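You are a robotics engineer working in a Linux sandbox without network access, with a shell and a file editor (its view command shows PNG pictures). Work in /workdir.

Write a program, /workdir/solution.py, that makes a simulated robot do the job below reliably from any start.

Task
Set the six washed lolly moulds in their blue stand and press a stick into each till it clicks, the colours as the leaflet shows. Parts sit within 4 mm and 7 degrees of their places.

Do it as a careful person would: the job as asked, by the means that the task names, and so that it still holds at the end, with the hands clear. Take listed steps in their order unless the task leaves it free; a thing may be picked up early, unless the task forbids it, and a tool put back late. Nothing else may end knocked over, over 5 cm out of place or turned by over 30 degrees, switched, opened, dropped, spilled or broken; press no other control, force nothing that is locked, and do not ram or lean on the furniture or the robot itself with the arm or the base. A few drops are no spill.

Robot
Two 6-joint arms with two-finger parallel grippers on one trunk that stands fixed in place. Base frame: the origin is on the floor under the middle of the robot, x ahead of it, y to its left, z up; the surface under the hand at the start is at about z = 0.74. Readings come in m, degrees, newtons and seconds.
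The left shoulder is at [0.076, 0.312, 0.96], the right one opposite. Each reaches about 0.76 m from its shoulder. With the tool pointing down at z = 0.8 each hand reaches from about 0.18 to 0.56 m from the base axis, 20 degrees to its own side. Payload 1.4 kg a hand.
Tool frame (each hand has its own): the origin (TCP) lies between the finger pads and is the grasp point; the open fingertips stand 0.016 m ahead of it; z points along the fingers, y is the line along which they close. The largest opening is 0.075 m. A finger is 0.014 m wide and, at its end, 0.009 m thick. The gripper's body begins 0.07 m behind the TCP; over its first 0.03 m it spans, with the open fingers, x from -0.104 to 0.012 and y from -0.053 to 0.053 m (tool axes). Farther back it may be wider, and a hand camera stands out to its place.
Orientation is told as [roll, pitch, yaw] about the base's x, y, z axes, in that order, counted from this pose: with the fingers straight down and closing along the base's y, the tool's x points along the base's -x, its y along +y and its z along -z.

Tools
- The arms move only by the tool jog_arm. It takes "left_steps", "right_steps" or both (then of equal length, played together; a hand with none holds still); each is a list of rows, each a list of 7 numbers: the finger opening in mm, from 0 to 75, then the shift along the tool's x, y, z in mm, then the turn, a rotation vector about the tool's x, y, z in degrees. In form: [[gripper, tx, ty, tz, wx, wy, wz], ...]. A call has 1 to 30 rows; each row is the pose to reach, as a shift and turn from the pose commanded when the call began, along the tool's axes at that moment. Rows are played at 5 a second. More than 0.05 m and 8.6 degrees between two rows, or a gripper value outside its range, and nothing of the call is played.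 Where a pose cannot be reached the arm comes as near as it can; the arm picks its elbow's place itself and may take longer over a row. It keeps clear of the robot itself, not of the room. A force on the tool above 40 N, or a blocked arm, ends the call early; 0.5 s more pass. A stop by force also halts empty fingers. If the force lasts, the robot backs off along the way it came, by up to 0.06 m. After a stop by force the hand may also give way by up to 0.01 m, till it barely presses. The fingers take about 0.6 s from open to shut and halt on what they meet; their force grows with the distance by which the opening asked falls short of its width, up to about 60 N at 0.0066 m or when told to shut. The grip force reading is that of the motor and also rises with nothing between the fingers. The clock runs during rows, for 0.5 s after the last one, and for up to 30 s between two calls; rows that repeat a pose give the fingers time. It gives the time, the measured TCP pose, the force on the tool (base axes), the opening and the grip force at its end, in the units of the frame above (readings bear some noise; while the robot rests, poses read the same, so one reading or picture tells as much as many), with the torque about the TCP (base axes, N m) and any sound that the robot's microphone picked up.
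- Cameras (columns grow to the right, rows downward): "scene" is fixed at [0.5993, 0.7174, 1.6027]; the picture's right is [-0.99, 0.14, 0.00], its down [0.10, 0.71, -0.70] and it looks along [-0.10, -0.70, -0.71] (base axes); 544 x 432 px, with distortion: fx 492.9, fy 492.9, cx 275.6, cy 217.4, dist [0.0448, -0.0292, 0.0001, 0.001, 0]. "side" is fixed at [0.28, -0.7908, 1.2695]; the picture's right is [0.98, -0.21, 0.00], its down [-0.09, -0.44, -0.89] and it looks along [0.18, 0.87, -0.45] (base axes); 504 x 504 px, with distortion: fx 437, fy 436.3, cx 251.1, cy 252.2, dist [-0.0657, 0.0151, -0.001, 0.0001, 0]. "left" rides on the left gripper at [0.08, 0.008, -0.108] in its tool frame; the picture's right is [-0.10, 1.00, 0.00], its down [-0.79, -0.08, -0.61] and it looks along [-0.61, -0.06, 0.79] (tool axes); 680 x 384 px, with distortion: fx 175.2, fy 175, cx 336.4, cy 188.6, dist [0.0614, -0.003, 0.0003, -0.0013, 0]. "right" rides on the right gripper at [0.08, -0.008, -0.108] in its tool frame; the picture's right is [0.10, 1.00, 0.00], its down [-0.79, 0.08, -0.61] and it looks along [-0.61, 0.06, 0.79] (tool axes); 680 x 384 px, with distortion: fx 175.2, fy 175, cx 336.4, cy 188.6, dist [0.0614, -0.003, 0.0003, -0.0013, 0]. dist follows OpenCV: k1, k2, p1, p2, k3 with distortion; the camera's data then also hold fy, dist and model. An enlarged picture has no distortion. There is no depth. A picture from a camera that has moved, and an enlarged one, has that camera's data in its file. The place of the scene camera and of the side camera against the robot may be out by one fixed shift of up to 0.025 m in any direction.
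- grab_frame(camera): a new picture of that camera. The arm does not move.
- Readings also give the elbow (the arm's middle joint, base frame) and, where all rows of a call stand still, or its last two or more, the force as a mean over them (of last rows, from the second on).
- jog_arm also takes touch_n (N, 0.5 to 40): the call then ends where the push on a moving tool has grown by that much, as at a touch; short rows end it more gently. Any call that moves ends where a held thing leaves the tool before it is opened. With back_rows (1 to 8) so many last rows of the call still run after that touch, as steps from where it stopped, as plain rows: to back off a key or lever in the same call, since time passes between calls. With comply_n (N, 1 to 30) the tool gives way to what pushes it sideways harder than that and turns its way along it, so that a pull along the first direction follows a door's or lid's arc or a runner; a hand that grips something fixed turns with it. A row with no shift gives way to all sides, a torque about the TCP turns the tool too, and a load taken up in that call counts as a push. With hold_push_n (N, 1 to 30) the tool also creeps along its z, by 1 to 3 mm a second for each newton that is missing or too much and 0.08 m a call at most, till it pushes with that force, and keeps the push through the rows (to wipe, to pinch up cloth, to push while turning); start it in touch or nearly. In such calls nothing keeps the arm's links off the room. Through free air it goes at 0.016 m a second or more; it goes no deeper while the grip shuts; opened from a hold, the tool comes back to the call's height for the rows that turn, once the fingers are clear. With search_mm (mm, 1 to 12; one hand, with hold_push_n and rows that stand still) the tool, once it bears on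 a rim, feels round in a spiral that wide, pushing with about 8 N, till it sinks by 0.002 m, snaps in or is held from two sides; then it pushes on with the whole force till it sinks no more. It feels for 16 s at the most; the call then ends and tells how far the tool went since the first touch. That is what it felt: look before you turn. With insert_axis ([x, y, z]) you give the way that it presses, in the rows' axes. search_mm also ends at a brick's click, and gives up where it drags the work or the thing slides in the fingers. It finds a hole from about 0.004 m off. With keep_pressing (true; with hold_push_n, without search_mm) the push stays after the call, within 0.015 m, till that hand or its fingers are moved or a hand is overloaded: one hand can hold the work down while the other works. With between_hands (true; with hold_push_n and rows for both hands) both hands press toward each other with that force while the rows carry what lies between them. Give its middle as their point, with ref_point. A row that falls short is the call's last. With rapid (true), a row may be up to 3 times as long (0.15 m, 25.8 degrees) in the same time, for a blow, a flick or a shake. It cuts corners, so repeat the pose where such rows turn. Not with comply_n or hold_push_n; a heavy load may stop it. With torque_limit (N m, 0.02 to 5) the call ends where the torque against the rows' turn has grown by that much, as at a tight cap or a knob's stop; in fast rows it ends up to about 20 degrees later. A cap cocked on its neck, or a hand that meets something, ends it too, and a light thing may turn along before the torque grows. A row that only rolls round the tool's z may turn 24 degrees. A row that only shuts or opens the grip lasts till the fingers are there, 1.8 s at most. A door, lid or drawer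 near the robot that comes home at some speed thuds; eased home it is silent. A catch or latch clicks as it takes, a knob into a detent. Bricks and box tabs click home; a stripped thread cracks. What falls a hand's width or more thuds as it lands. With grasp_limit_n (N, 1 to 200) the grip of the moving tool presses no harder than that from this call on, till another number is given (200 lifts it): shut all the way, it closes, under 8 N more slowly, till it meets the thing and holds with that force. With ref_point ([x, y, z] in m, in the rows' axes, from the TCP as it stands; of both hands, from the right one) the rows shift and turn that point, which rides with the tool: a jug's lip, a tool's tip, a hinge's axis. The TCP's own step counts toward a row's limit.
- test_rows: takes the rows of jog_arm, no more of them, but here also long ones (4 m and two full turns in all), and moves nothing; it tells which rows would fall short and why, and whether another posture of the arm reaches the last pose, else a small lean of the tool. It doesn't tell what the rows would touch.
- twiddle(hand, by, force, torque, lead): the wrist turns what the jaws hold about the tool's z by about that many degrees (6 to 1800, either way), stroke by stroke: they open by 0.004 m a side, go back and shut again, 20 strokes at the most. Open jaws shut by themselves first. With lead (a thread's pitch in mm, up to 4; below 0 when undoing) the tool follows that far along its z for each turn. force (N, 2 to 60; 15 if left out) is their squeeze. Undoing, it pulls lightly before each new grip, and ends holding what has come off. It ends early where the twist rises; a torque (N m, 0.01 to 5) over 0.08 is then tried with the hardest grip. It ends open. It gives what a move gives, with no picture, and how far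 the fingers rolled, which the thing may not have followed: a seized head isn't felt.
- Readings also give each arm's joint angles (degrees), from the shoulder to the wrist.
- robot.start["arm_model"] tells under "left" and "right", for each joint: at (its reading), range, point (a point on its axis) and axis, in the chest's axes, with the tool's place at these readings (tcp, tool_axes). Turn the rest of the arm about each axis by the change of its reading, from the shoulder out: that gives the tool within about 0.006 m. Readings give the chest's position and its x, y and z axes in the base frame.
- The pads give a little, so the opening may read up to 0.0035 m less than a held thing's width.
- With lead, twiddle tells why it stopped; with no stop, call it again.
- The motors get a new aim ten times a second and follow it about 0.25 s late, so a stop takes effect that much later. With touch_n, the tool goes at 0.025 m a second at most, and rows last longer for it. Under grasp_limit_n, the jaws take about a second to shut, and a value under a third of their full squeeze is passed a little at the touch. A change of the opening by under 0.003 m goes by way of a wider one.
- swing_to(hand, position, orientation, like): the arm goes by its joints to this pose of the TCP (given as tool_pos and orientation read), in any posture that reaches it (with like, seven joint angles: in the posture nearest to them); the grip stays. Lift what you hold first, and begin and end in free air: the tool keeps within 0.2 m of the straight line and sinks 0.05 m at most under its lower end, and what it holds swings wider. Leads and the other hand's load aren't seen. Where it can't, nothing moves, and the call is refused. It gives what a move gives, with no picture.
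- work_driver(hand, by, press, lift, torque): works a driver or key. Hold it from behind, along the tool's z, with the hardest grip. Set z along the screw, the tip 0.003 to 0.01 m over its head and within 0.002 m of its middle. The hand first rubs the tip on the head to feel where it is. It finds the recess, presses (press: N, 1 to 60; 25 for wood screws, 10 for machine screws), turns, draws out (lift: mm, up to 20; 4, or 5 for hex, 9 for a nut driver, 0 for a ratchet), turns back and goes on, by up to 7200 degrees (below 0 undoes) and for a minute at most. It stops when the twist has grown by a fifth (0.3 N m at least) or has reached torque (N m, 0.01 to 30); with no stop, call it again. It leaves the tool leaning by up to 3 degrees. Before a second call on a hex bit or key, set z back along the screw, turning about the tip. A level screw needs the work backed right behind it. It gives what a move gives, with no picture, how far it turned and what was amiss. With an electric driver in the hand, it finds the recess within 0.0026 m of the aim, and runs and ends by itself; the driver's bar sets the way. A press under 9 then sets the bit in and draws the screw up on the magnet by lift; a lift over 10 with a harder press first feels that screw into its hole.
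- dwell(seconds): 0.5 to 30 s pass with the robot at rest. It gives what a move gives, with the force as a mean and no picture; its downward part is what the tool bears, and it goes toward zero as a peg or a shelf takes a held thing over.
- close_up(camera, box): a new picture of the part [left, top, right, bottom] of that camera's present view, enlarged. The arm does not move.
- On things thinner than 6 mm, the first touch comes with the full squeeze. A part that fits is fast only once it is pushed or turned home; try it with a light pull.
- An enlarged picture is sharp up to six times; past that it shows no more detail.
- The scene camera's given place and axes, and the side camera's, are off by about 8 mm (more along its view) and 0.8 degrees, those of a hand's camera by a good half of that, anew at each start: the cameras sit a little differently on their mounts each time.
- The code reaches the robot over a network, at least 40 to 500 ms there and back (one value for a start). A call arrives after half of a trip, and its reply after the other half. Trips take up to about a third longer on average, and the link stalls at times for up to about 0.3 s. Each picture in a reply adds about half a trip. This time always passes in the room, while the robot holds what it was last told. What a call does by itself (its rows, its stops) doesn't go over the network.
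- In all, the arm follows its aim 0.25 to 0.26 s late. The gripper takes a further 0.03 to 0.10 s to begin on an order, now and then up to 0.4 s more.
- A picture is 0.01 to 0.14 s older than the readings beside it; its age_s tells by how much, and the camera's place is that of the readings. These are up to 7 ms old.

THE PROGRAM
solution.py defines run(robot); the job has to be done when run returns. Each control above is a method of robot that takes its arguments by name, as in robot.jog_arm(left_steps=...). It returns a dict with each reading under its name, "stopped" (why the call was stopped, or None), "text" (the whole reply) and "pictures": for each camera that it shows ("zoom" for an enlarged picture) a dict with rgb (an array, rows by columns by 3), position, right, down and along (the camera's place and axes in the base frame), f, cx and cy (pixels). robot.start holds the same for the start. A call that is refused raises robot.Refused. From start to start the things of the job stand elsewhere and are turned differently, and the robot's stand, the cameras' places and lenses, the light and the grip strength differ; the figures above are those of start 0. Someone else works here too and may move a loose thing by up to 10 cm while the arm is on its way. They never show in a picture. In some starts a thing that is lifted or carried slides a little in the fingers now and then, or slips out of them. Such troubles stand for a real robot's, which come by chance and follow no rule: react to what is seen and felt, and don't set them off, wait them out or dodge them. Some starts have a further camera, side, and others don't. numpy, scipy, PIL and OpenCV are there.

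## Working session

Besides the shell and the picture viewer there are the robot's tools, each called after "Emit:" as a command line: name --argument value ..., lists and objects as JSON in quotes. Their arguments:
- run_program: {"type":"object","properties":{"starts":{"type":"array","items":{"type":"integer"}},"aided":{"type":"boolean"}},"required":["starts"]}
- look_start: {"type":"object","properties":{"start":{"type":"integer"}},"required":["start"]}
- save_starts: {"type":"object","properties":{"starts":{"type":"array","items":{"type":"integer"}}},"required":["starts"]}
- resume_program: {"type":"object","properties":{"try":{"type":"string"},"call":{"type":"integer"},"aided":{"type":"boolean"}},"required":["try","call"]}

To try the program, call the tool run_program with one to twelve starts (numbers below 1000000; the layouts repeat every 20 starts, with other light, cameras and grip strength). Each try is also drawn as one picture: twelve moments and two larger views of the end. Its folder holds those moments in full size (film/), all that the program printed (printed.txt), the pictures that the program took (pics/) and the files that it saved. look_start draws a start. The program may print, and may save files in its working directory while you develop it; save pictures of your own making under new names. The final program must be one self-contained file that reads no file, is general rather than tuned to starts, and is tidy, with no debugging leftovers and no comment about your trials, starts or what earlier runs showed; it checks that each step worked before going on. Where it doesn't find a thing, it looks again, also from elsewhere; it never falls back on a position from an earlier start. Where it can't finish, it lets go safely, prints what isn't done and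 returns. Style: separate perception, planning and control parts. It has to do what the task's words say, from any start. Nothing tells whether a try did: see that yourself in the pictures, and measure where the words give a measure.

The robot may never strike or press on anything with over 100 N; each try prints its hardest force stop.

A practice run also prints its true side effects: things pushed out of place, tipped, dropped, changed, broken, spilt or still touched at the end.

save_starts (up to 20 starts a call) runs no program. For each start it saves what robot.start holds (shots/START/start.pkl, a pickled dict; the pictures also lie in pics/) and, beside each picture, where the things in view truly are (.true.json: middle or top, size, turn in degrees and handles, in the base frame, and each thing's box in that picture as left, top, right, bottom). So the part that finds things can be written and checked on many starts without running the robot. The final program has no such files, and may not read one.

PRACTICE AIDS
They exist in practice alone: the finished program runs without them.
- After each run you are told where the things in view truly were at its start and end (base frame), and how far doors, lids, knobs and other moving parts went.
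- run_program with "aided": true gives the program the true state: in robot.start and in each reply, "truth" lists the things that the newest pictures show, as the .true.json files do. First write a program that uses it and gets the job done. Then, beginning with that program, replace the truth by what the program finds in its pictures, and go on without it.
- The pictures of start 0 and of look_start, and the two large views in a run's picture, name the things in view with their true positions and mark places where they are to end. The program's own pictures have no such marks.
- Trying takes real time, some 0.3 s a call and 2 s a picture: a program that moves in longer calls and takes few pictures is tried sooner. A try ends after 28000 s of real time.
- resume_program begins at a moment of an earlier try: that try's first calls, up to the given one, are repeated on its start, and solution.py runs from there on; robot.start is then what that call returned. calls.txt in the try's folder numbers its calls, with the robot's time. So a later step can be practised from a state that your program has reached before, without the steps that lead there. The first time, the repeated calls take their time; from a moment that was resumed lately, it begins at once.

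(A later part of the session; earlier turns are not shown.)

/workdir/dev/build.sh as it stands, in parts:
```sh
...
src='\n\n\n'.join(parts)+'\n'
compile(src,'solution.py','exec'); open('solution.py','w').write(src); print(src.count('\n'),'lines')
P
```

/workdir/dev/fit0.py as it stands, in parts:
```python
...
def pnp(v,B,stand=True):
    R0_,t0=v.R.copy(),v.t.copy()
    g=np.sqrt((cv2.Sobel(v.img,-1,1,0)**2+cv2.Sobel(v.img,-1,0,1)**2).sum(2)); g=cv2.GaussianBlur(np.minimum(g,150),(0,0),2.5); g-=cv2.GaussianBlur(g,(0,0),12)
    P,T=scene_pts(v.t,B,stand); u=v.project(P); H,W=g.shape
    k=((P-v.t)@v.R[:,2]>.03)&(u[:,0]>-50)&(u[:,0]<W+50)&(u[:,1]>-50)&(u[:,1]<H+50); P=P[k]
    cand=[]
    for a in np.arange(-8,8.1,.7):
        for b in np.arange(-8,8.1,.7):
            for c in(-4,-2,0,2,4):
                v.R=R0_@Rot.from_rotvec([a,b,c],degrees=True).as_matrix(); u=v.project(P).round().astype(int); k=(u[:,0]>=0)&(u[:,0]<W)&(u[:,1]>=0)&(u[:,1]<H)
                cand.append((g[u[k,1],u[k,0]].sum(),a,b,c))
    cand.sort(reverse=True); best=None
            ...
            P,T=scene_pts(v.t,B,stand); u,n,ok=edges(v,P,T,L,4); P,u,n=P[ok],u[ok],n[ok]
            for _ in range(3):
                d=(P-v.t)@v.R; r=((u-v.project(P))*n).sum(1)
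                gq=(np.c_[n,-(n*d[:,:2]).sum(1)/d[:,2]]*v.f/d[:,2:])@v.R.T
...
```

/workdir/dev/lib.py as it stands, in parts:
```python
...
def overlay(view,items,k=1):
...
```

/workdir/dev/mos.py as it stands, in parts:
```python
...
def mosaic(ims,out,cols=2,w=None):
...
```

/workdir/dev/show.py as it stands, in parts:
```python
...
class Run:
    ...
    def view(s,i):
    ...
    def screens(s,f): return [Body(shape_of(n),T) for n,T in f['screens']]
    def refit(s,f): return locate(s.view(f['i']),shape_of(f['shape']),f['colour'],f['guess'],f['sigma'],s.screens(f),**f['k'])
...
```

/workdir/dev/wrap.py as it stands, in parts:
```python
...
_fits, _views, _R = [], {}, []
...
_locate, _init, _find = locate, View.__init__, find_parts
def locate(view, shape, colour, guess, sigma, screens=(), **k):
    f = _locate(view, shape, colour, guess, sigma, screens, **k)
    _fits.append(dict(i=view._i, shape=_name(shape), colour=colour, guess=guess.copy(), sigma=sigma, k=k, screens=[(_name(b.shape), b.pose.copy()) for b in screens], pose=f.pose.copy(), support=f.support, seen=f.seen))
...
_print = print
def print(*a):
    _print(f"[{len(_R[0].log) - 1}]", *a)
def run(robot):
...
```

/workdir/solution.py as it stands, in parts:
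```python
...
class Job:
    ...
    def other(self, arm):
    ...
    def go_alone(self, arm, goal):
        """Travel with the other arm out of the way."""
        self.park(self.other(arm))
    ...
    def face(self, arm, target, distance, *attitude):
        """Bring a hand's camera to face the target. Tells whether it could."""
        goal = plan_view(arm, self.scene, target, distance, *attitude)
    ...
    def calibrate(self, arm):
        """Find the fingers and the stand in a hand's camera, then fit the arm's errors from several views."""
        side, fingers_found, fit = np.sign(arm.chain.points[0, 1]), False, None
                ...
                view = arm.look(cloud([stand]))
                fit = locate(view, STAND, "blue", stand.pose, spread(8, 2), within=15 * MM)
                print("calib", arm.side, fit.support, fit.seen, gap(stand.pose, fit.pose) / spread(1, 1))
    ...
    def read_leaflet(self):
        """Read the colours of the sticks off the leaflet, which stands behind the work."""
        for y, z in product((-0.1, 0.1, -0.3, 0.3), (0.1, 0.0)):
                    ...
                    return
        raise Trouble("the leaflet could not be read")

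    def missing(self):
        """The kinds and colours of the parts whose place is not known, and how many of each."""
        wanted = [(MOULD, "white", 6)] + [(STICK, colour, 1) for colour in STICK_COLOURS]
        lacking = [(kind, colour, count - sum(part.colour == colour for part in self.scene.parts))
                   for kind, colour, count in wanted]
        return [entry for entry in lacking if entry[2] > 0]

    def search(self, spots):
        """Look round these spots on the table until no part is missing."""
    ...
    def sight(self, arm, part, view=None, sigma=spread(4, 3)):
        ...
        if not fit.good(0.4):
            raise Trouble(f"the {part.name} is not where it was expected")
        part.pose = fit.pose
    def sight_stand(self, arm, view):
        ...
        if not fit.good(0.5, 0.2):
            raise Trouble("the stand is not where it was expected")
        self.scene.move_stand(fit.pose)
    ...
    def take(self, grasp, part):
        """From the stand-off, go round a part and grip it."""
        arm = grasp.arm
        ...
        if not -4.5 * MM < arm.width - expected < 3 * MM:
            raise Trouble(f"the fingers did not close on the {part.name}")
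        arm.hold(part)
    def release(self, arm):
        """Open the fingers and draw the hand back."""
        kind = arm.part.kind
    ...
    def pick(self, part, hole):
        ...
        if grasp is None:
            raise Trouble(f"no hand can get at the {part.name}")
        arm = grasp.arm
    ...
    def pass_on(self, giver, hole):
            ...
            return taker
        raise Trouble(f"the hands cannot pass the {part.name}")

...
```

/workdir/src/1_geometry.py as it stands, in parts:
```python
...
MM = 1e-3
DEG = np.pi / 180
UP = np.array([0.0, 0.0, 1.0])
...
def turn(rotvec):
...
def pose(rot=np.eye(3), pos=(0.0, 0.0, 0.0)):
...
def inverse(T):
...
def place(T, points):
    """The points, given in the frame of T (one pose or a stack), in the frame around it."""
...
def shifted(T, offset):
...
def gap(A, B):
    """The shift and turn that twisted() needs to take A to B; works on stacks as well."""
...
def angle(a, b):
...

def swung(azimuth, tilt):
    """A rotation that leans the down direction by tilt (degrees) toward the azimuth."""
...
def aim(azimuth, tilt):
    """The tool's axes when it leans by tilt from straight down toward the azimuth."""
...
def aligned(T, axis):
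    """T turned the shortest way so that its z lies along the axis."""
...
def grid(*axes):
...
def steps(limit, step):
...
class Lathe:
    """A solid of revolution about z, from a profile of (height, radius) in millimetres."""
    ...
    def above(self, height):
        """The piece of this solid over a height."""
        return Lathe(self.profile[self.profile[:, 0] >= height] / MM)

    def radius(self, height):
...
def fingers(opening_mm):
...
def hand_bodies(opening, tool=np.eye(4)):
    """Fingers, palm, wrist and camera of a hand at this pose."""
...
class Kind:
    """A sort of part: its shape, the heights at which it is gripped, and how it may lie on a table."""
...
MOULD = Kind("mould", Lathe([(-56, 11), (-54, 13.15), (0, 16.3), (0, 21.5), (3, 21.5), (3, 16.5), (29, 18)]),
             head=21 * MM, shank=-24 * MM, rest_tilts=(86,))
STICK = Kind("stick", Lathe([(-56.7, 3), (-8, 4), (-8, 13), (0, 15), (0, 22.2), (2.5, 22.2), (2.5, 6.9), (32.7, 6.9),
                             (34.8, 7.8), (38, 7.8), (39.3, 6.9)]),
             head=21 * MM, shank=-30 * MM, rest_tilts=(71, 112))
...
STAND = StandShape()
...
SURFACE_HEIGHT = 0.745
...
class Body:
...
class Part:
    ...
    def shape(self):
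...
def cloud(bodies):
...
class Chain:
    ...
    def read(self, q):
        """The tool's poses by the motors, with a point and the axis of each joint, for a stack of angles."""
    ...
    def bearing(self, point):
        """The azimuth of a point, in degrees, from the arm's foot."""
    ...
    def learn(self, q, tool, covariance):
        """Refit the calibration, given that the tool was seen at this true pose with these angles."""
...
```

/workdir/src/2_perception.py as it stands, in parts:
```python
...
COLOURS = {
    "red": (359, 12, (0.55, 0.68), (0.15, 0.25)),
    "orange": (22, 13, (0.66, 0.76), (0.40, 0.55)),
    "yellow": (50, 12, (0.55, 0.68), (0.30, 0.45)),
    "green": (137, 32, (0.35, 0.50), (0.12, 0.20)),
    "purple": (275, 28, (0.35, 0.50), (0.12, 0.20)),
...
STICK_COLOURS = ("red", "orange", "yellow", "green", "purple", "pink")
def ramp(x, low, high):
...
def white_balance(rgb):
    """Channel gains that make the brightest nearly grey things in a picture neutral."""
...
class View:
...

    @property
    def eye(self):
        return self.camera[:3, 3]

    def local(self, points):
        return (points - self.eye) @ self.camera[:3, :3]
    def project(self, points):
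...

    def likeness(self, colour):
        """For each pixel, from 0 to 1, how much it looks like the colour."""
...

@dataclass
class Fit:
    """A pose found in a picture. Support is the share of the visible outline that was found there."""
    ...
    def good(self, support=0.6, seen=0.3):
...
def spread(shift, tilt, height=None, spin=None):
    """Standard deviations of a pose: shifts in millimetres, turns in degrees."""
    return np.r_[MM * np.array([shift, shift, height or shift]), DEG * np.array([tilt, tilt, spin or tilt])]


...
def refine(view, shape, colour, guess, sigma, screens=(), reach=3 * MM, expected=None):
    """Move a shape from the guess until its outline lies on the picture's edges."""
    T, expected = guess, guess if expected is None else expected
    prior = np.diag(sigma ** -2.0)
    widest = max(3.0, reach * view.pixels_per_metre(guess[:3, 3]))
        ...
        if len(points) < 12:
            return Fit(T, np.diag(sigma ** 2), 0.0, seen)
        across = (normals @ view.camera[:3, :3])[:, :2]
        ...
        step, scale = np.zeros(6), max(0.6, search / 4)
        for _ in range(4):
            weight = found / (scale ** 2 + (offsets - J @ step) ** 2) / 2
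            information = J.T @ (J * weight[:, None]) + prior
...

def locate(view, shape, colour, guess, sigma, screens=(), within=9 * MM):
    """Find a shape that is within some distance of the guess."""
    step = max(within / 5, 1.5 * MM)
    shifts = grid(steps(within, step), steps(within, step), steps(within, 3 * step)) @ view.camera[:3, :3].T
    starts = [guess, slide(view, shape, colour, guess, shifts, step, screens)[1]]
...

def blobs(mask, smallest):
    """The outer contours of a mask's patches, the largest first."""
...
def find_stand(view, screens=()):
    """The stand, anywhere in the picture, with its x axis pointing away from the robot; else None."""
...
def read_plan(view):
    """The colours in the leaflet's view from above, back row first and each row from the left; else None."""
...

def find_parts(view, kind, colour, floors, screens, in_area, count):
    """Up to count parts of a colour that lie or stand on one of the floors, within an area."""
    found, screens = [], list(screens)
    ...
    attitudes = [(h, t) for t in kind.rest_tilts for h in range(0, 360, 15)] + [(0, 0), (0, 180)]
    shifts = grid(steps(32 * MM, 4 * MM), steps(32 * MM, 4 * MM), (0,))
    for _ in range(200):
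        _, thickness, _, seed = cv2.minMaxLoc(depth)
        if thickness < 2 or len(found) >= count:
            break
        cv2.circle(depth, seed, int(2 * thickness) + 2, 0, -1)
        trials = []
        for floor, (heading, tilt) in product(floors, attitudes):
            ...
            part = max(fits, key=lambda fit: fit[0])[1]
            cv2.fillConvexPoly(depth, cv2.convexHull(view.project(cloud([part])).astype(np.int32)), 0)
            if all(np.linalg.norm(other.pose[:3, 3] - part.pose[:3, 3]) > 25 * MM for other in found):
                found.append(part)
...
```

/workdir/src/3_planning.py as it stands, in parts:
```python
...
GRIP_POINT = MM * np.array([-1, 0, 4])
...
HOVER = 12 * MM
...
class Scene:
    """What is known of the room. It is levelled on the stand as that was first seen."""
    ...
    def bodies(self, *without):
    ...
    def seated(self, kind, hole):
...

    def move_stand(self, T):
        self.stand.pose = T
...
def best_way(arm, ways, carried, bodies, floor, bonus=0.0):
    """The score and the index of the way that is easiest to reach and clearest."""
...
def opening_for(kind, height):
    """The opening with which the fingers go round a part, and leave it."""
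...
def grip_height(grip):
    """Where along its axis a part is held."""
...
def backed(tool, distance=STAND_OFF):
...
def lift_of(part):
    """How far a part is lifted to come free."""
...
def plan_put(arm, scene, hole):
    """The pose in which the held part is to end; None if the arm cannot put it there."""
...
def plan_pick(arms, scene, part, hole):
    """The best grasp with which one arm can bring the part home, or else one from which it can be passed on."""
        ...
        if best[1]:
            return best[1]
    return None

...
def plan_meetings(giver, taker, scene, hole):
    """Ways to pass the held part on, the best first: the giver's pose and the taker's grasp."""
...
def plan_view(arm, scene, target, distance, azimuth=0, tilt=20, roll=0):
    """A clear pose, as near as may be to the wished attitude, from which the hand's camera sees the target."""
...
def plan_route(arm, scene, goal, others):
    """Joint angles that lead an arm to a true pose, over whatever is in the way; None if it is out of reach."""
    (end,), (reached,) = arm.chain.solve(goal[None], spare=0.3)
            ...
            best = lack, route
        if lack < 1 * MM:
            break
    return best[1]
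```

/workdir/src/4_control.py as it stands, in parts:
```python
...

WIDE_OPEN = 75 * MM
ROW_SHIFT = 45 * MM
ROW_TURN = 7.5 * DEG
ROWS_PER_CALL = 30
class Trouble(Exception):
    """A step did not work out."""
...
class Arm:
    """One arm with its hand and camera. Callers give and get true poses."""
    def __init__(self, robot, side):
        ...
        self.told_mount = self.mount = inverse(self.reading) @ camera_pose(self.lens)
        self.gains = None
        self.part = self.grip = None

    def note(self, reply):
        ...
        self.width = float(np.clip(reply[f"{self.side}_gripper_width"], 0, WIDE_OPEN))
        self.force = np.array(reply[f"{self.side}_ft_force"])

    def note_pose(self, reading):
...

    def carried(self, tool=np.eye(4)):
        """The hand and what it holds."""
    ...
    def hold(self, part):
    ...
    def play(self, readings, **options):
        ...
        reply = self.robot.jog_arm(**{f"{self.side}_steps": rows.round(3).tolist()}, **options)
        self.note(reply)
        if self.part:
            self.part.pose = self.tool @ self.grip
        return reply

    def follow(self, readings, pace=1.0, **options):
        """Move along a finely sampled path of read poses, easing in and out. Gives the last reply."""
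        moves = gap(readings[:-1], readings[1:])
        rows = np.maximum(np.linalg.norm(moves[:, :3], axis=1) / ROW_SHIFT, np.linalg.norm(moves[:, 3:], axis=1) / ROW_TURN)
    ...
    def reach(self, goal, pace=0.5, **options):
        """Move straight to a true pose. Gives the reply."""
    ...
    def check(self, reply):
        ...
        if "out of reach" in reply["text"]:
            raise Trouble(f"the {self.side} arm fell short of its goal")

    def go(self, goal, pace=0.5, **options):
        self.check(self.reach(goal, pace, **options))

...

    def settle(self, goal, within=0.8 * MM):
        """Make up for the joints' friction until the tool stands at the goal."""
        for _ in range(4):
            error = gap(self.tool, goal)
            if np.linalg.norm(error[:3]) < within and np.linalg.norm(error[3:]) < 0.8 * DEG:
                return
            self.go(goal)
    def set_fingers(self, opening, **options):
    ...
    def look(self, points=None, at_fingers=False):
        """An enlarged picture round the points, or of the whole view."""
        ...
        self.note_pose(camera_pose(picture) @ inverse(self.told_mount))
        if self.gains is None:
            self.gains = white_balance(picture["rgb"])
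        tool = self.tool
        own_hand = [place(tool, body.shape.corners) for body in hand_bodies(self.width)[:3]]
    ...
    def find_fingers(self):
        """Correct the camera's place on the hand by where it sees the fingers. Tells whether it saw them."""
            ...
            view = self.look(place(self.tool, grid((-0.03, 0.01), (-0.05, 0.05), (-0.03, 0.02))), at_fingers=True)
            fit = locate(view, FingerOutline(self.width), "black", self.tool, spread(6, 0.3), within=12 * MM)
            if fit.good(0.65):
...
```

View /workdir/view/a.png

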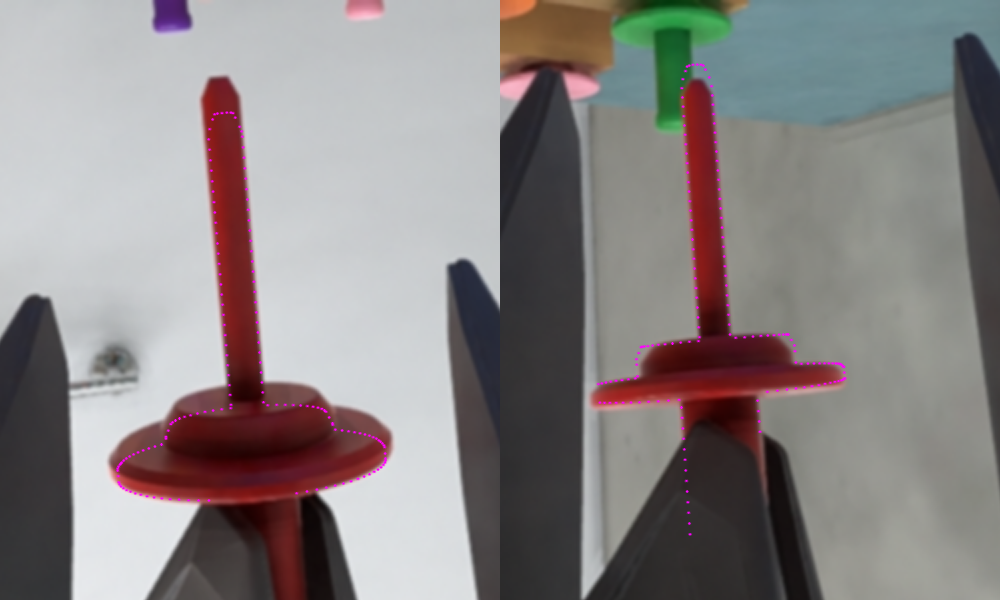

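```bash
cd /workdir && python3 - <<'E'
s=open('src/1_geometry.py').read()
a=s.index('STICK = Kind('); b=s.index('TOPS =')
s=s[:a]+'''STICK = Kind("stick", Lathe([(-56, 1.5), (-53, 2.75), (-6, 2.75), (-6, 13), (-4, 14), (0, 14), (0, 22), (0.5, 22.45),
                             (2.5, 22.45), (2.5, 6.75), (33.2, 6.75), (35.2, 7.65), (38.7, 7.65), (40, 6.8)]),
             head=21 * MM, shank=-30 * MM, rest_tilts=(70, 112))
'''+s[b:]
s=s.replace("return Lathe(self.profile[self.profile[:, 0] >= height] / MM)","return Lathe(self.profile[self.profile[:, 0] >= height][1:] / MM)")
open('src/1_geometry.py','w').write(s)
E
cat > /tmp/a.py <<'E'
from show import *
R=Run('runs/006_start4')
g=[f for f in R.fits if f['i']==114][0]['guess']; ims=[]
for i in(114,117):
    f=[f for f in R.fits if f['i']==i][0]; v=R.view(i); sc=R.screens(f)
    ims.append(overlay(v,[(STICK.shape,g,sc)],2)[:600,420:920])
    r=refine(v,STICK.shape,'red',g,spread(4,3),sc); print(r.support,r.seen,gap(g,r.pose)/spread(1,1))
    ims.append(overlay(v,[(STICK.shape,r.pose,sc)],2)[:600,420:920])
    ims.append(cv2.cvtColor(cv2.resize((v.likeness('red')*255).astype(np.uint8),None,fx=2,fy=2),cv2.COLOR_GRAY2BGR)[:600,420:920])
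mosaic(ims,'view/a.png',3,w=400)
E
dev/py /tmp/a.py
```

```text
0.6032608695652174 0.8518518518518519 [-0.9352 -0.4681 -0.7748  0.2168  0.674   0.0061]
0.20725388601036268 0.8041666666666667 [-1.9549 -6.3294 -3.3943  0.0833  1.4113  0.0123]
```

View /workdir/view/a.png

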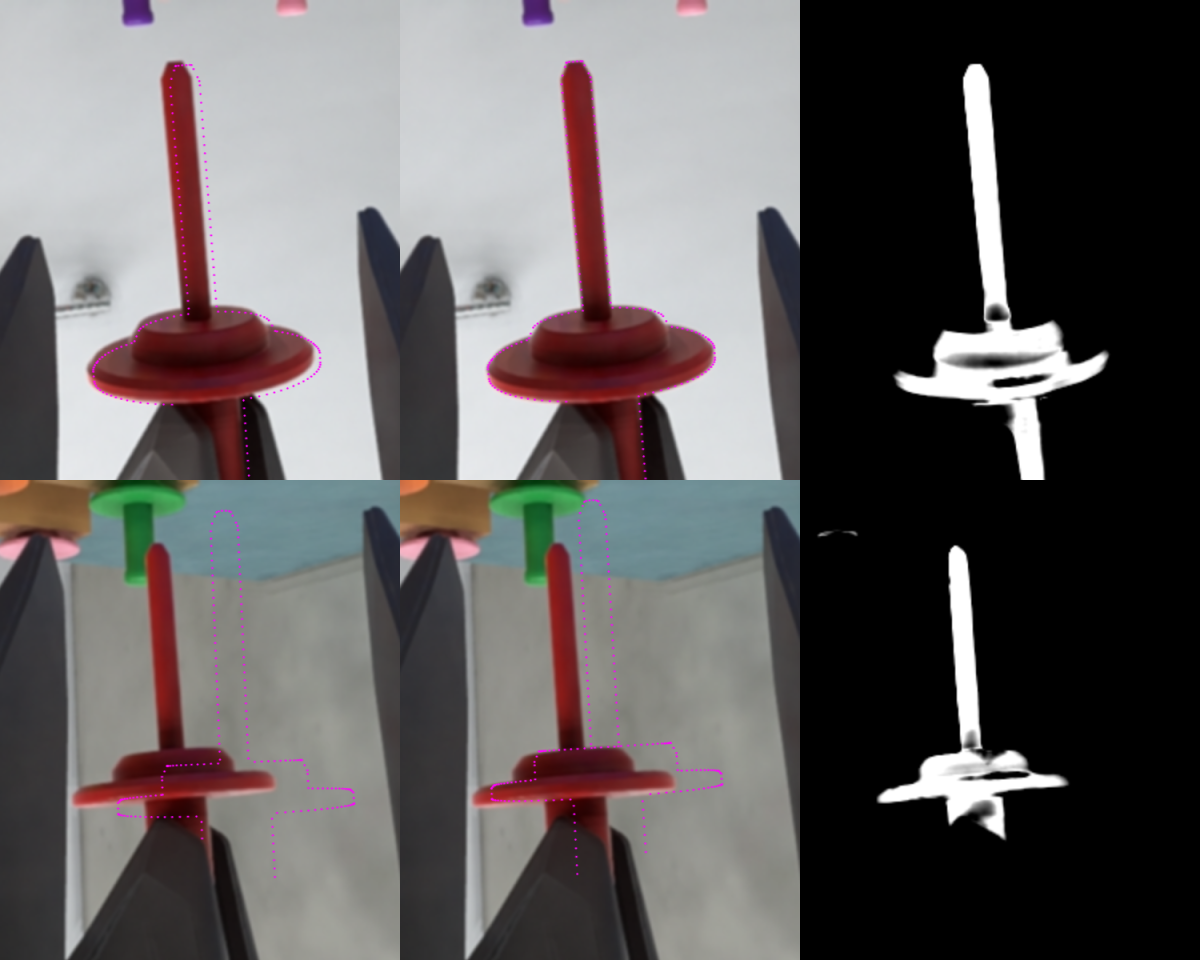

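```bash
cd /workdir && cat > /tmp/a.py <<'E'
from show import *
R=Run('runs/006_start4')
for i in range(108,121):
    n,k,r=R.log[i]
    if 'left_tool_pos' in r: print(i,n,[x for x in k],r['time_s'],r['left_tool_pos'],r['left_orientation'],r['left_ft_force'],r['right_tool_pos'],r['right_orientation'],r['right_ft_force'],r['right_gripper_width'],r['stopped'],[ (k,v) for k,v in r.items() if 'reach' in k or 'heard' in k])
    else: print(i,n,[(t['centre'],t['tilt']) for t in r.get('truth',[]) if t['centre'][2]>.88])
E
dev/py /tmp/a.py
```

```text
108 jog_arm ['right_steps'] 217.3 [0.2702, 0.4718, 1.0027] [1.3, -4.0, -0.7] [0.9, -0.6, -0.1] [0.4006, -0.3103, 0.9026] [-3.0, -34.9, -3.4] [-0.1, 0.1, -2.9] 0.0123 None []
109 jog_arm ['right_steps'] 220.6 [0.2702, 0.4718, 1.0028] [1.3, -4.0, -0.7] [-0.8, -0.6, -0.4] [0.4473, -0.0119, 0.9642] [-2.9, -35.5, 62.5] [-7.6, -5.1, -2.8] 0.0123 None []
110 close_up [([0.448, -0.012, 0.933], 1)]
111 close_up [([0.448, -0.012, 0.933], 1)]
112 jog_arm ['left_steps'] 226.4 [0.4339, 0.0336, 0.9357] [6.3, -67.5, -80.9] [-0.6, 0.8, 3.0] [0.4475, -0.0117, 0.9644] [-2.9, -35.5, 62.5] [-4.0, -2.4, -1.3] 0.0123 None []
113 close_up [([0.448, -0.012, 0.933], 1)]
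114 close_up [([0.448, -0.012, 0.933], 1)]
115 jog_arm ['left_steps'] 230.5 [0.4112, 0.0168, 0.927] [-0.8, -47.2, -47.1] [-2.2, 15.1, -7.7] [0.453, -0.0322, 0.9605] [-5.7, -32.3, 62.0] [2.6, -14.2, 2.0] 0.0123 None []
116 close_up [([0.457, -0.039, 0.928], 4)]
117 close_up [([0.457, -0.039, 0.928], 4)]
118 jog_arm ['left_steps'] 236.3 [0.2976, 0.4613, 0.9691] [-3.9, -8.2, -2.1] [2.0, 0.7, -0.9] [0.4491, -0.0119, 0.9654] [-3.3, -35.7, 62.3] [-0.3, -1.6, 1.1] 0.0123 None []
119 jog_arm ['right_steps'] 238.4 [0.297, 0.4616, 0.9697] [-3.9, -8.4, -2.2] [3.3, 1.1, 0.7] [0.5165, 0.059, 0.9393] [-1.5, -35.7, 32.3] [-8.9, -8.6, -2.0] 0.0123 None []
120 close_up [([0.52, 0.057, 0.907], 1)]
```

```bash
cd /workdir && python3 - <<'E'
s=open('src/1_geometry.py').read()
s=s.replace("(-6, 13), (-4, 14), (0, 14)","(-6, 12.4), (-3, 14), (0, 14)")
open('src/1_geometry.py','w').write(s)

s=open('src/2_perception.py').read()
a=s.index('    def likeness(self'); b=s.index('@dataclass\nclass Fit')
s=s[:a]+'''    def likeness(self, colour, slack=1.0):
        """For each pixel, from 0 to 1, how much it looks like the colour; more slack lets more pass."""
        if (colour, slack) not in self.maps:
            if colour == "white":
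                like = ramp(self.saturation, 0.26, 0.16) * ramp(self.value, 0.25, 0.55)
            elif colour == "black":
                like = ramp(self.value, 0.42, 0.30)
            else:
                hue, tolerance, saturation, value = COLOURS[colour]
                off = np.abs((self.hue - hue + 180) % 360 - 180) / slack
                like = ramp(off, tolerance, 0.7 * tolerance) * ramp(self.saturation * slack, *saturation)
                like *= ramp(self.value * slack ** 2, *value)
                if colour == "pink":
                    like *= ramp(self.saturation / slack, 0.66, 0.56)
            self.maps[colour, slack] = like.astype(np.float32)
        return self.maps[colour, slack]

    def contrast(self, colour):
        """As likeness(), but a part still stands out where it is shaded or tinted by its neighbours."""
        if colour in STICK_COLOURS:
            return (self.likeness(colour) + self.likeness(colour, 1.3) + self.likeness(colour, 1.8)) / 3
        return self.paleness if colour == "white" else self.likeness(colour)


'''+s[b:]
s=s.replace('''    """Standard deviations of a pose: shifts in millimetres, turns in degrees."""
    return np.r_[MM * np.array([shift, shift, height or shift]), DEG * np.array([tilt, tilt, spin or tilt])]
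''','''    """A pose's covariance from standard deviations: shifts in millimetres, turns in degrees."""
    return np.diag(np.r_[MM * np.array([shift, shift, height or shift]), DEG * np.array([tilt, tilt, spin or tilt])]) ** 2


def grip_spread(tool):
    """How a part may sit otherwise than thought between flat fingers."""
    axes = np.kron(np.eye(2), tool[:3, :3])
    return axes @ np.diag(np.r_[MM * np.array([5, 1.5, 5]), DEG * np.array([2, 6, 2])]) ** 2 @ axes.T
''')
s=s.replace("prior = np.diag(sigma ** -2.0)","prior = np.linalg.inv(doubt)").replace("np.diag(sigma ** 2)","doubt").replace("sigma","doubt")
s=s.replace('''def find_parts(view, kind, colour, floors, screens, in_area, count):
    """Up to count parts of a colour that lie or stand on one of the floors, within an area."""''','''def find_parts(view, kind, colour, floors, screens, in_area, count):
    """Up to count parts of a colour, other than the screens, that lie or stand on one of the floors within an area."""''')
s=s.replace('''    shifts = grid(steps(32 * MM, 4 * MM), steps(32 * MM, 4 * MM), (0,))
    for _ in range(200):
''','''    shifts = grid(steps(32 * MM, 4 * MM), steps(32 * MM, 4 * MM), (0,))
    for _ in range(200):
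        known = [body for body in screens if isinstance(body, Part) and body.colour == colour]
        for part in known:
            if view.local(part.pose[:3, 3])[2] > 0.08:
                cv2.fillConvexPoly(depth, cv2.convexHull(view.project(cloud([part])).astype(np.int32)), 0)
''')
s=s.replace('''            cv2.fillConvexPoly(depth, cv2.convexHull(view.project(cloud([part])).astype(np.int32)), 0)
            if all(np.linalg.norm(other.pose[:3, 3] - part.pose[:3, 3]) > 25 * MM for other in found):''','''            if all(np.linalg.norm(other.pose[:3, 3] - part.pose[:3, 3]) > 25 * MM for other in known):''')
s=s.replace('''def blobs(mask''','''def locate_held(view, part, tool, screens):
    """Find a part between the fingers, where it may have slid or swung."""
    best = None
    for swing in (0, 12, -12, 25, -25, 40, -40):
        guess = tool @ pose(turn([0, swing * DEG, 0])) @ inverse(tool) @ part.pose
        fit = locate(view, part.shape, part.colour, guess, grip_spread(tool), screens, 15 * MM)
        best = fit if best is None or fit.support > best.support + 0.05 else best
        if best.good(0.75):
            break
    return best


def blobs(mask''')
open('src/2_perception.py','w').write(s)

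s=open('src/3_planning.py').read()
s=s.replace('''true pose, over whatever is in the way; None if it is out of reach."""''','''true pose, over whatever is in the way; None if there is no way."""''')
s=s.replace('''    return best[1]
''' if False else '''        if lack < 1 * MM:
            break
    return best[1]
''','''        if lack < 1 * MM:
            break
    return best[1] if best[0] < 10 * MM else None


def plan_set_down(arm, scene):
    """A tool pose at which the held part touches a free place on the board; None if there is none."""
    tools = []
    for spot, tilt in product(scene.stand.pose[:3, 3] + grid(steps(0.12, 0.04), steps(0.28, 0.04), (0,)), (15, 35)):
        tool = pose(aim(arm.chain.bearing(spot), tilt), spot)
        tools.append(shifted(tool, (scene.floor + 3 * MM - cloud(arm.carried(tool))[:, 2].min()) * UP))
    tools = np.array(tools)
    ways = np.stack([shifted(tools, 0.07 * UP), tools, backed(tools)], 1)
    index = best_way(arm, ways, arm.carried(), scene.bodies(arm.part), -np.inf)[1]
    return None if index is None else tools[index]
''')
open('src/3_planning.py','w').write(s)

s=open('src/4_control.py').read()
s=s.replace('''        self.gains = None
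        self.part = self.grip = None
''','''        self.gains = np.ones(3, np.float32)
        self.partner = self.part = self.grip = None
        self.snapped = False
''')
s=s.replace('''        self.force = np.array(reply[f"{self.side}_ft_force"])
''','''        self.force = np.array(reply[f"{self.side}_ft_force"])
''')
s=s.replace('''        self.note(reply)
        if self.part:
            self.part.pose = self.tool @ self.grip
        return reply
''','''        self.note(reply)
        self.partner.note(reply)
        if self.part:
            self.part.pose = self.tool @ self.grip
        self.snapped |= any(sound in str(reply.get("heard")) for sound in ("snap", "click"))
        if reply["stopped"] or "heard" in reply or "out of reach" in reply["text"]: print("reply", self.side, reply["stopped"], reply.get("heard"), self.width, self.force, self.tool[:3, 3], [v for k, v in reply.items() if "reach" in k])  # DEV
        return reply
''')
s=s.replace('''        if self.gains is None:
            self.gains = white_balance(picture["rgb"])
''','')
s=s.replace("within=0.8 * MM):","within=1.2 * MM):").replace("for _ in range(4):\n            error = gap(self.tool, goal)","for _ in range(3):\n            error = gap(self.tool, goal)")
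s=s.replace('''            raise Trouble(f"the {self.side} arm fell short of its goal")
''','''            raise Trouble(f"the {self.side} arm fell short of its goal")
        if self.has_lost:
            raise Trouble(f"the {self.part.name} slipped out of the {self.side} hand")
''')
s=s.replace('''    def carried(self''','''    @property
    def has_lost(self):
        return self.part is not None and self.width < EMPTY

    def carried(self''')
s=s.replace("WIDE_OPEN = 75 * MM\n","WIDE_OPEN = 75 * MM\nEMPTY = 1.5 * MM\n")
open('src/4_control.py','w').write(s)
E
cat > src/5_job.py <<'E'
# ======================================================================================
# The job
# ======================================================================================

HOLE_ORDER = (2, 1, 0, 5, 4, 3)
HOLE_NAMES = [f"{row} {side}" for row, side in product(("back", "front"), ("left", "middle", "right"))]
SEARCH_SPOTS = ((0.48, 0.25), (0.48, -0.25), (0.48, 0.0), (0.58, 0.14), (0.58, -0.14), (0.36, 0.14), (0.36, -0.14),
                (0.40, 0.40), (0.40, -0.40), (0.56, 0.38), (0.56, -0.38))
CALIBRATION_VIEWS = ((0.13, 0, 45, 0), (0.15, 25, 30, 45), (0.15, -25, 35, -45), (0.20, 0, 15, 0))
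ATTEMPTS = 8
TOUCH = 20
PLACE_TOLERANCE = (3.5 * MM, 6 * DEG)


def dg(A, B): return (gap(A, B) / np.r_[[MM] * 3, [DEG] * 3]).round(1)  # DEV


class Job:
    def __init__(self, robot):
        self.arms = left, right = Arm(robot, "left"), Arm(robot, "right")
        left.partner, right.partner = right, left
        self.scene = Scene()
        self.last_seen = []

    # ---- getting about ----

    def nearest_arm(self, point):
        return min(self.arms, key=lambda arm: np.linalg.norm(arm.chain.points[0] - point))

    def travel(self, arm, goal):
        route = plan_route(arm, self.scene, goal, arm.partner.carried(arm.partner.tool))
        if route is None:
            raise Trouble(f"the {arm.side} arm has no clear way")
        arm.travel(route)

    def park(self, arm):
        foot = arm.chain.points[0]
        goal = pose(aim(0, 0), foot + (0.21, np.sign(foot[1]) * 0.15, 0.09))
        if np.linalg.norm(arm.tool[:3, 3] - goal[:3, 3]) > 0.06:
            self.travel(arm, goal)

    def go_alone(self, arm, goal):
        """Travel with the other arm out of the way."""
        self.park(arm.partner)
        self.travel(arm, goal)

    def face(self, arm, target, distance, *attitude):
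        """Bring a hand's camera to face the target. Tells whether it could."""
        goal = plan_view(arm, self.scene, target, distance, *attitude)
        if goal is not None:
            arm.opening = arm.opening if arm.part else WIDE_OPEN
            self.go_alone(arm, goal)
        return goal is not None

    # ---- looking ----

    def screens(self, arm, *without):
        return self.scene.bodies(*without) + hand_bodies(arm.partner.width, arm.partner.tool)

    def calibrate(self, arm):
        """Find the fingers and the stand in a hand's camera, then fit the arm's errors from several views."""
        side, fingers_found, fit = np.sign(arm.chain.points[0, 1]), False, None
        for x, y in ((0.46, 0.08), (0.46, 0.25), (0.56, 0.0), (0.36, 0.1), (0.46, -0.05)):
            if not fit and self.face(arm, np.array([x, side * y, SURFACE_HEIGHT]), 0.26, 0, 10):
                arm.gains = white_balance(arm.look().image)
                fingers_found = fingers_found or arm.find_fingers()
                fit = fingers_found and find_stand(arm.look(place(arm.tool, grid((-0.1, 0.1), (-0.2, 0.2), (0.22,)))))
        if not fit:
            raise Trouble(f"the {arm.side} camera found no {'stand' if fingers_found else 'fingers'}")
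        if self.scene.stand is None:
            self.scene.stand = Body(STAND, aligned(fit.pose, UP))
        stand = self.scene.stand
        arm.learn(fit, stand.pose)
        for distance, *attitude in CALIBRATION_VIEWS:
            if self.face(arm, stand.pose[:3, 3], distance, *attitude):
                fit = locate(arm.look(cloud([stand])), STAND, "blue", stand.pose, spread(8, 2), within=15 * MM)
                print("calib", arm.side, round(fit.support, 2), round(fit.seen, 2), dg(stand.pose, fit.pose))  # DEV
                if fit.good(0.55):
                    arm.learn(fit, stand.pose)

    def read_leaflet(self):
        """Read the colours of the sticks off the leaflet, which stands behind the work."""
        for y, z in product((-0.1, 0.1, -0.3, 0.3), (0.1, 0.0)):
            target = np.array([0.82, y, self.scene.floor + z])
            arm = self.nearest_arm(target)
            if self.face(arm, target, 0.33, 0, 60):
                self.scene.colours = read_plan(arm.look(target + grid((0,), (-0.2, 0.2), (-0.12, 0.12))))
                if self.scene.colours:
                    return
        raise Trouble("the leaflet could not be read")

    def forget(self, part):
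        """Note that a part is no longer where it was thought to be."""
        self.scene.parts.remove(part)
        self.last_seen.insert(0, tuple(part.pose[:2, 3]))

    def search(self, wanted):
        """Look over the table, first where a part went missing, until no part of the wanted colours is missing."""
        scene = self.scene
        spots, self.last_seen = self.last_seen + list(SEARCH_SPOTS), []
        for x, y in spots:
            if not any(colour in wanted for _, colour, _ in scene.missing()):
                return
            spot = np.array([x, y, scene.floor + 0.02])
            arm = self.nearest_arm(spot)
            if not self.face(arm, spot, 0.24, 0, 12):
                continue
            view = arm.look(spot + grid((-0.15, 0.15), (-0.17, 0.17), (0,)))

            def in_area(point):
                return (np.linalg.norm(point[:2] - spot[:2]) < 0.22 and
                        np.linalg.norm((point - self.nearest_arm(point).chain.points[0])[:2]) < 0.66)

            for kind, colour, count in scene.missing():
                found = find_parts(view, kind, colour, [scene.floor], self.screens(arm), in_area, count)
                for part in found: print("found", part.name, place(inverse(scene.stand.pose), part.pose[:3, 3]) + (.485, -.01, .816), part.pose[:3, 2], part.racked)  # DEV
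                scene.parts += found

    def sight(self, arm, part):
        """Correct the pose of a part that the hand is about to grip."""
        view, screens = arm.look(cloud([part])), self.screens(arm, part)
        if part is arm.partner.part:
            fit = locate_held(view, part, arm.partner.tool, screens)
        else:
            fit = locate(view, part.seen_shape, part.colour, part.pose, spread(4, 0.5 if part.racked else 3), screens)
        print("sight", part.name, round(fit.support, 2), round(fit.seen, 2), dg(part.pose, fit.pose))  # DEV
        if not fit.good():
            if part is not arm.partner.part:
                self.forget(part)
            raise Trouble(f"the {part.name} is not where it was expected")
        part.pose = fit.pose

    def sight_hole(self, arm, hole, *also):
        """Correct the stand's pose by a picture of one of its holes, and give the picture."""
        stand = self.scene.stand
        region = place(stand.pose, STAND.HOLES[hole] + grid((-0.06, 0.06), (-0.07, 0.07), (0, 0.05)))
        view = arm.look(np.vstack([region, cloud(also)]))
        fit = locate(view, STAND, "blue", stand.pose, spread(4, 0.5), self.screens(arm, stand))
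        print("stand", round(fit.support, 2), round(fit.seen, 2), dg(stand.pose, fit.pose))  # DEV
        if not fit.good(0.5, 0.12):
            raise Trouble("the stand is not where it was expected")
        self.scene.move_stand(fit.pose)
        return view

    def is_home(self, arm, view, part):
        """Whether the picture shows a part in its hole."""
        seat = self.scene.seat(part.kind, part.hole)
        fit = locate(view, part.seen_shape, part.colour, seat, spread(1.5, 2, 4), self.screens(arm, part))
        print("home", part.name, round(fit.support, 2), round(fit.seen, 2), dg(seat, fit.pose))  # DEV
        return fit.good(0.55) and within(seat, fit.pose, *PLACE_TOLERANCE)

    # ---- handling ----

    def take(self, grasp, part):
        """From the stand-off, go round a part and grip it."""
        arm = grasp.arm
        for _ in range(3):
            self.sight(arm, part)
            start = backed(part.pose @ grasp.tool)
            off = np.linalg.norm(gap(arm.tool, start)[:3])
            if off > 4 * MM:
                arm.go(start)
            if off < 9 * MM:
                break
        goal = part.pose @ grasp.tool
        try:
            arm.go(goal, touch_n=TOUCH)
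            arm.settle(goal)
            arm.set_fingers(0)
            expected = 2 * part.shape.radius(place(grasp.tool, GRIP_POINT)[2])
            print("grip", arm.width, round(expected, 4), arm.force, dg(goal, arm.tool))  # DEV
            if not max(expected - 4.5 * MM, EMPTY) < arm.width < expected + 3 * MM:
                raise Trouble(f"the fingers did not close on the {part.name}")
        except Trouble:
            arm.set_fingers(grasp.opening)
            arm.reach(start)
            raise
        arm.hold(part)

    def release(self, arm):
        """Open the fingers and draw the hand back."""
        opening = opening_for(arm.part.kind, grip_height(arm.grip))
        arm.part = None
        arm.set_fingers(opening)
        arm.go(backed(arm.tool))

    def pick(self, part, hole):
        grasp = plan_pick(self.arms, self.scene, part, hole)
        if grasp is None:
            self.forget(part)
            raise Trouble(f"no hand can get at the {part.name}")
        arm = grasp.arm
        print("pick", part.name, arm.side, (part.pose @ grasp.tool)[:3, 2:].T.ravel())  # DEV
        arm.opening = grasp.opening
        self.go_alone(arm, backed(part.pose @ grasp.tool))
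        self.take(grasp, part)
        lift = lift_of(part)
        part.racked, part.hole = False, None
        arm.go(shifted(arm.tool, lift * UP), pace=0.4)
        return arm

    def pass_on(self, giver, hole):
        taker, part = giver.partner, giver.part
        meeting = next(plan_meetings(giver, taker, self.scene, hole), None)
        if meeting is None:
            self.set_down(giver)
            raise Trouble(f"the hands cannot pass the {part.name}")
        offer, grasp = meeting
        print("meet", offer[:3, 2:].T.ravel(), (offer @ giver.grip @ grasp.tool)[:3, 2:].T.ravel())  # DEV
        self.go_alone(giver, offer)
        taker.opening = grasp.opening
        self.travel(taker, backed(part.pose @ grasp.tool))
        self.take(grasp, part)
        self.release(giver)
        self.park(giver)
        return taker

    def set_down(self, arm):
        """Lay the held part on a free place of the board."""
        part, tool = arm.part, plan_set_down(arm, self.scene)
        if tool is None:
            raise Trouble(f"there is no free place for the {part.name}")
        self.go_alone(arm, shifted(tool, 0.07 * UP))
        arm.reach(shifted(tool, -2 * MM * UP), touch_n=TOUCH / 2)
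        self.release(arm)
        self.forget(part)

    def line_up(self, arm, hole):
        """Hold the part straight over its hole, and give the tool's pose for when it is in."""
        part, scene = arm.part, self.scene
        rise = (HOVER - part.shape.low) * UP
        for _ in range(4):
            view = self.sight_hole(arm, hole, part)
            fit = locate_held(view, part, arm.tool, self.screens(arm, part))
            print("held", part.name, round(fit.support, 2), round(fit.seen, 2), dg(part.pose, fit.pose))  # DEV
            if not fit.good(0.55):
                raise Trouble(f"the {part.name} is not seen in the hand")
            part.pose = fit.pose
            arm.hold(part)
            seat = scene.seat(part.kind, hole)
            down = pose(aligned(part.pose, seat[:3, 2])[:3, :3], seat[:3, 3]) @ inverse(arm.grip)
            close = within(arm.tool, shifted(down, rise), 6 * MM, 4 * DEG)
            arm.go(shifted(down, rise))
            if close:
                return down
        raise Trouble(f"the {part.name} does not stay put in the fingers")

    def press(self, arm, down):
        """Push a stick home in small steps until it clicks."""
        arm.snapped = False
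        for depth in (0, 2, 4, 6, 8):
            reply = arm.reach(shifted(down, -depth * MM * UP), touch_n=TOUCH)
            print("press", depth, dg(down, arm.tool), arm.force)  # DEV
            if arm.snapped:
                return
            arm.check(reply)
        raise Trouble(f"the {arm.part.name} did not click")

    def put(self, arm, hole):
        part, scene = arm.part, self.scene
        rise = (HOVER - part.shape.low) * UP
        self.go_alone(arm, shifted(plan_put(arm, scene, hole), rise) @ inverse(arm.grip))
        down = self.line_up(arm, hole)
        try:
            arm.go(shifted(down, 14 * MM * UP), touch_n=TOUCH)
            arm.settle(shifted(down, 14 * MM * UP))
            if part.kind is STICK:
                self.press(arm, down)
            else:
                arm.reach(down, touch_n=TOUCH / 2)
                print("down", dg(down, arm.tool), arm.force)  # DEV
        except Trouble:
            arm.reach(shifted(down, rise))
            raise
        self.release(arm)
        part.pose, part.hole = scene.seat(part.kind, hole), hole
        if not self.is_home(arm, self.sight_hole(arm, hole), part):
            self.forget(part)
            raise Trouble(f"the {part.name} is not seated")

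    # ---- the whole ----

    def choose(self, kind, hole):
        """The loose part that is next for a hole."""
        scene = self.scene
        colour = "white" if kind is MOULD else scene.colours[hole]
        self.search([colour])
        loose = [part for part in scene.parts if part.colour == colour and part.hole is None]
        if not loose:
            raise Trouble(f"no loose {colour} {kind.name} was found")
        return min(loose, key=lambda part: np.linalg.norm(part.pose[:3, 3] - scene.stand.pose[:3, 3]))

    def advance(self, kind, hole):
        """Bring a part home from wherever it is now."""
        arm = next((arm for arm in self.arms if arm.part), None) or self.pick(self.choose(kind, hole), hole)
        for _ in range(3):
            if plan_put(arm, self.scene, hole) is not None:
                return self.put(arm, hole)
            arm = self.pass_on(arm, hole)
        raise Trouble(f"no hand can put the {arm.part.name} in")

    def note_losses(self):
        for arm in self.arms:
            if arm.part:
                arm.set_fingers(0)
            if arm.has_lost:
                self.forget(arm.part)
                arm.part = None

    def fill(self, kind, hole):
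        for _ in range(ATTEMPTS):
            try:
                return self.advance(kind, hole)
            except Trouble as trouble:
                print(f"{HOLE_NAMES[hole]} {kind.name}: {trouble}")
                self.note_losses()
                if "no loose" in str(trouble): raise  # DEV
        self.let_go()

    def let_go(self):
        for arm in self.arms:
            if arm.part:
                self.set_down(arm)

    def do(self):
        for arm in self.arms:
            self.calibrate(arm)
        self.read_leaflet()
        self.search(("white",) + STICK_COLOURS)
        for hole in HOLE_ORDER:
            self.fill(MOULD, hole)
        for hole in HOLE_ORDER:
            if self.scene.seated(MOULD, hole):
                self.fill(STICK, hole)

    def finish(self):
        """Put down what is still held, take the hands away and tell what is not done."""
        try:
            self.note_losses()
            self.let_go()
            for arm in self.arms:
                self.park(arm)
        except Trouble as trouble:
            print(f"Could not clear the hands: {trouble}")
        undone = [f"{HOLE_NAMES[hole]} {kind.name}" for kind, hole in product((MOULD, STICK), HOLE_ORDER)
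                  if not self.scene.seated(kind, hole)]
        print(f"Not done: {', '.join(undone)}" if undone else "All six moulds stand with their sticks clicked in.")


def run(robot):
    job = Job(robot)
    try:
        job.do()
    except (Trouble, robot.Refused) as trouble:
        print(f"Stopped: {trouble}")
    job.finish()
E
python3 - <<'E'
s=open('/workdir/src/3_planning.py').read()
s=s.replace('''    def move_stand(''','''    def missing(self):
        """The kinds and colours of the parts whose place is not known, and how many of each."""
        wanted = [(MOULD, "white", len(STAND.HOLES))] + [(STICK, colour, 1) for colour in STICK_COLOURS]
        lacking = [(kind, colour, count - sum(part.colour == colour for part in self.parts))
                   for kind, colour, count in wanted]
        return [entry for entry in lacking if entry[2] > 0]

    def move_stand(''')
open('/workdir/src/3_planning.py','w').write(s)
s=open('/workdir/src/1_geometry.py').read()
s=s.replace('''def swung(''','''def within(A, B, distance, tilt):
    """Whether two poses agree in their origins and their z axes."""
    return np.linalg.norm(A[:3, 3] - B[:3, 3]) < distance and angle(A[:3, 2], B[:3, 2]) < tilt


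def swung(''')
open('/workdir/src/1_geometry.py','w').write(s)
s=open('/workdir/src/2_perception.py').read()
s=s.replace("screens=(), within=9 * MM):","screens=(), span=9 * MM):").replace("max(within / 5,","max(span / 5,").replace("grid(steps(within, step), steps(within, step), steps(within, 3 * step))","grid(steps(span, step), steps(span, step), steps(span, 3 * step))")
open('/workdir/src/2_perception.py','w').write(s)
for f in('4_control','5_job'):
    s=open(f'/workdir/src/{f}.py').read()
    s=s.replace("within=12 * MM","span=12 * MM").replace("within=15 * MM","span=15 * MM")
    s=s.replace('''    def settle(self, goal, within=1.2 * MM):''','''    def settle(self, goal):''').replace('''            error = gap(self.tool, goal)
            if np.linalg.norm(error[:3]) < within and np.linalg.norm(error[3:]) < 0.8 * DEG:
''','''            if within(self.tool, goal, 1.2 * MM, 1 * DEG):
''')
    open(f'/workdir/src/{f}.py','w').write(s)
s=open('/workdir/dev/wrap.py').read()
s=s.replace("def locate(view, shape, colour, guess, sigma, screens=(), **k):\n    f = _locate(view, shape, colour, guess, sigma, screens, **k)","def locate(view, shape, colour, guess, sigma, screens=(), span=9 * MM):\n    k = dict(span=span); f = _locate(view, shape, colour, guess, sigma, screens, **k)")
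s=s.replace('''    _print(f"[{len(_R[0].log) - 1}]", *a)''','''    with open('trace.txt', 'a') as f: _print(f"[{len(_R[0].log) - 1}]", *a, file=f)
    if len(a) == 1: _print(f"[{len(_R[0].log) - 1}]", *a)''')
open('/workdir/dev/wrap.py','w').write(s)
s=open('/workdir/dev/build.sh').read()
s=s.replace("compile(src,","if not sys.argv[1:]: src=''.join(l for l in src.splitlines(True) if '# DEV' not in l).replace('\\n\\n\\n\\n\\n','\\n\\n\\n')\ncompile(src,")
open('/workdir/dev/build.sh','w').write(s)
E
cat > /tmp/a.py <<'E'
from show import *
R=Run('runs/006_start4')
for f in R.fits:
    if f['guess'] is None or f['i']<40 or f['i']==117: continue
    f['sigma']=np.diag(f['sigma']**2); f['k']={}
    r=R.refit(f); print(f['i'],f['shape'],f['colour'],round(f['support'],2),'->',round(r.support,2),round(r.seen,2),dg(f['pose'],r.pose))
E
dev/py /tmp/a.py | grep -v stand; dev/build.sh dev/wrap.py
```

```text
42 mould white 1.0 -> 1.0 1.0 [ 0.  0.  0.  0.  0. -0.]
51 mould white 0.99 -> 0.99 0.9 [ 0.  0.  0.  0. -0.  0.]
60 mould white 0.85 -> 0.85 0.71 [0. 0. 0. 0. 0. 0.]
62 mould white 0.83 -> 0.83 0.72 [0. 0. 0. 0. 0. 0.]
70 mouldtop white 0.93 -> 0.93 1.0 [0. 0. 0. 0. 0. 0.]
73 mould white 1.0 -> 1.0 1.0 [ 0.  0.  0. -0. -0.  0.]
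84 mould white 0.99 -> 0.99 0.89 [ 0.  0.  0. -0.  0. -0.]
94 mould white 0.93 -> 0.93 0.7 [0. 0. 0. 0. 0. 0.]
101 mouldtop white 0.97 -> 0.97 1.0 [0. 0. 0. 0. 0. 0.]
103 sticktop red 0.94 -> 0.99 1.0 [ 0.7 -0.1 -0.6 -0.  -0.3  0. ]
111 stick red 0.5 -> 0.85 0.71 [ 0.3  0.8 -0.7  0.3  0.5  0. ]
114 stick red 0.47 -> 0.91 0.86 [-1.6 10.3 -5.2  5.7  1.3  0.1]
120 stick red 0.48 -> 0.96 0.7 [ 0.2  0.4 -0.9 -0.   1.7  0. ]
134 sticktop red 0.84 -> 1.0 1.0 [ 0.6  0.4 -0.6  0.1 -0.3 -0. ]
136 sticktop orange 0.93 -> 0.97 1.0 [ 0.9  0.1 -1.   0.1 -0.4 -0. ]
143 stick orange 0.43 -> 0.92 0.72 [ 0.1  0.4 -0.7  0.3  0.8  0. ]
145 stick orange 0.45 -> 0.9 0.71 [ 0.1  0.4  0.1  2.1 -0.4 -0. ]
159 sticktop orange 0.55 -> 0.95 0.96 [-0.4 -0.   0.1  0.4  0.3  0. ]
1648 lines
```

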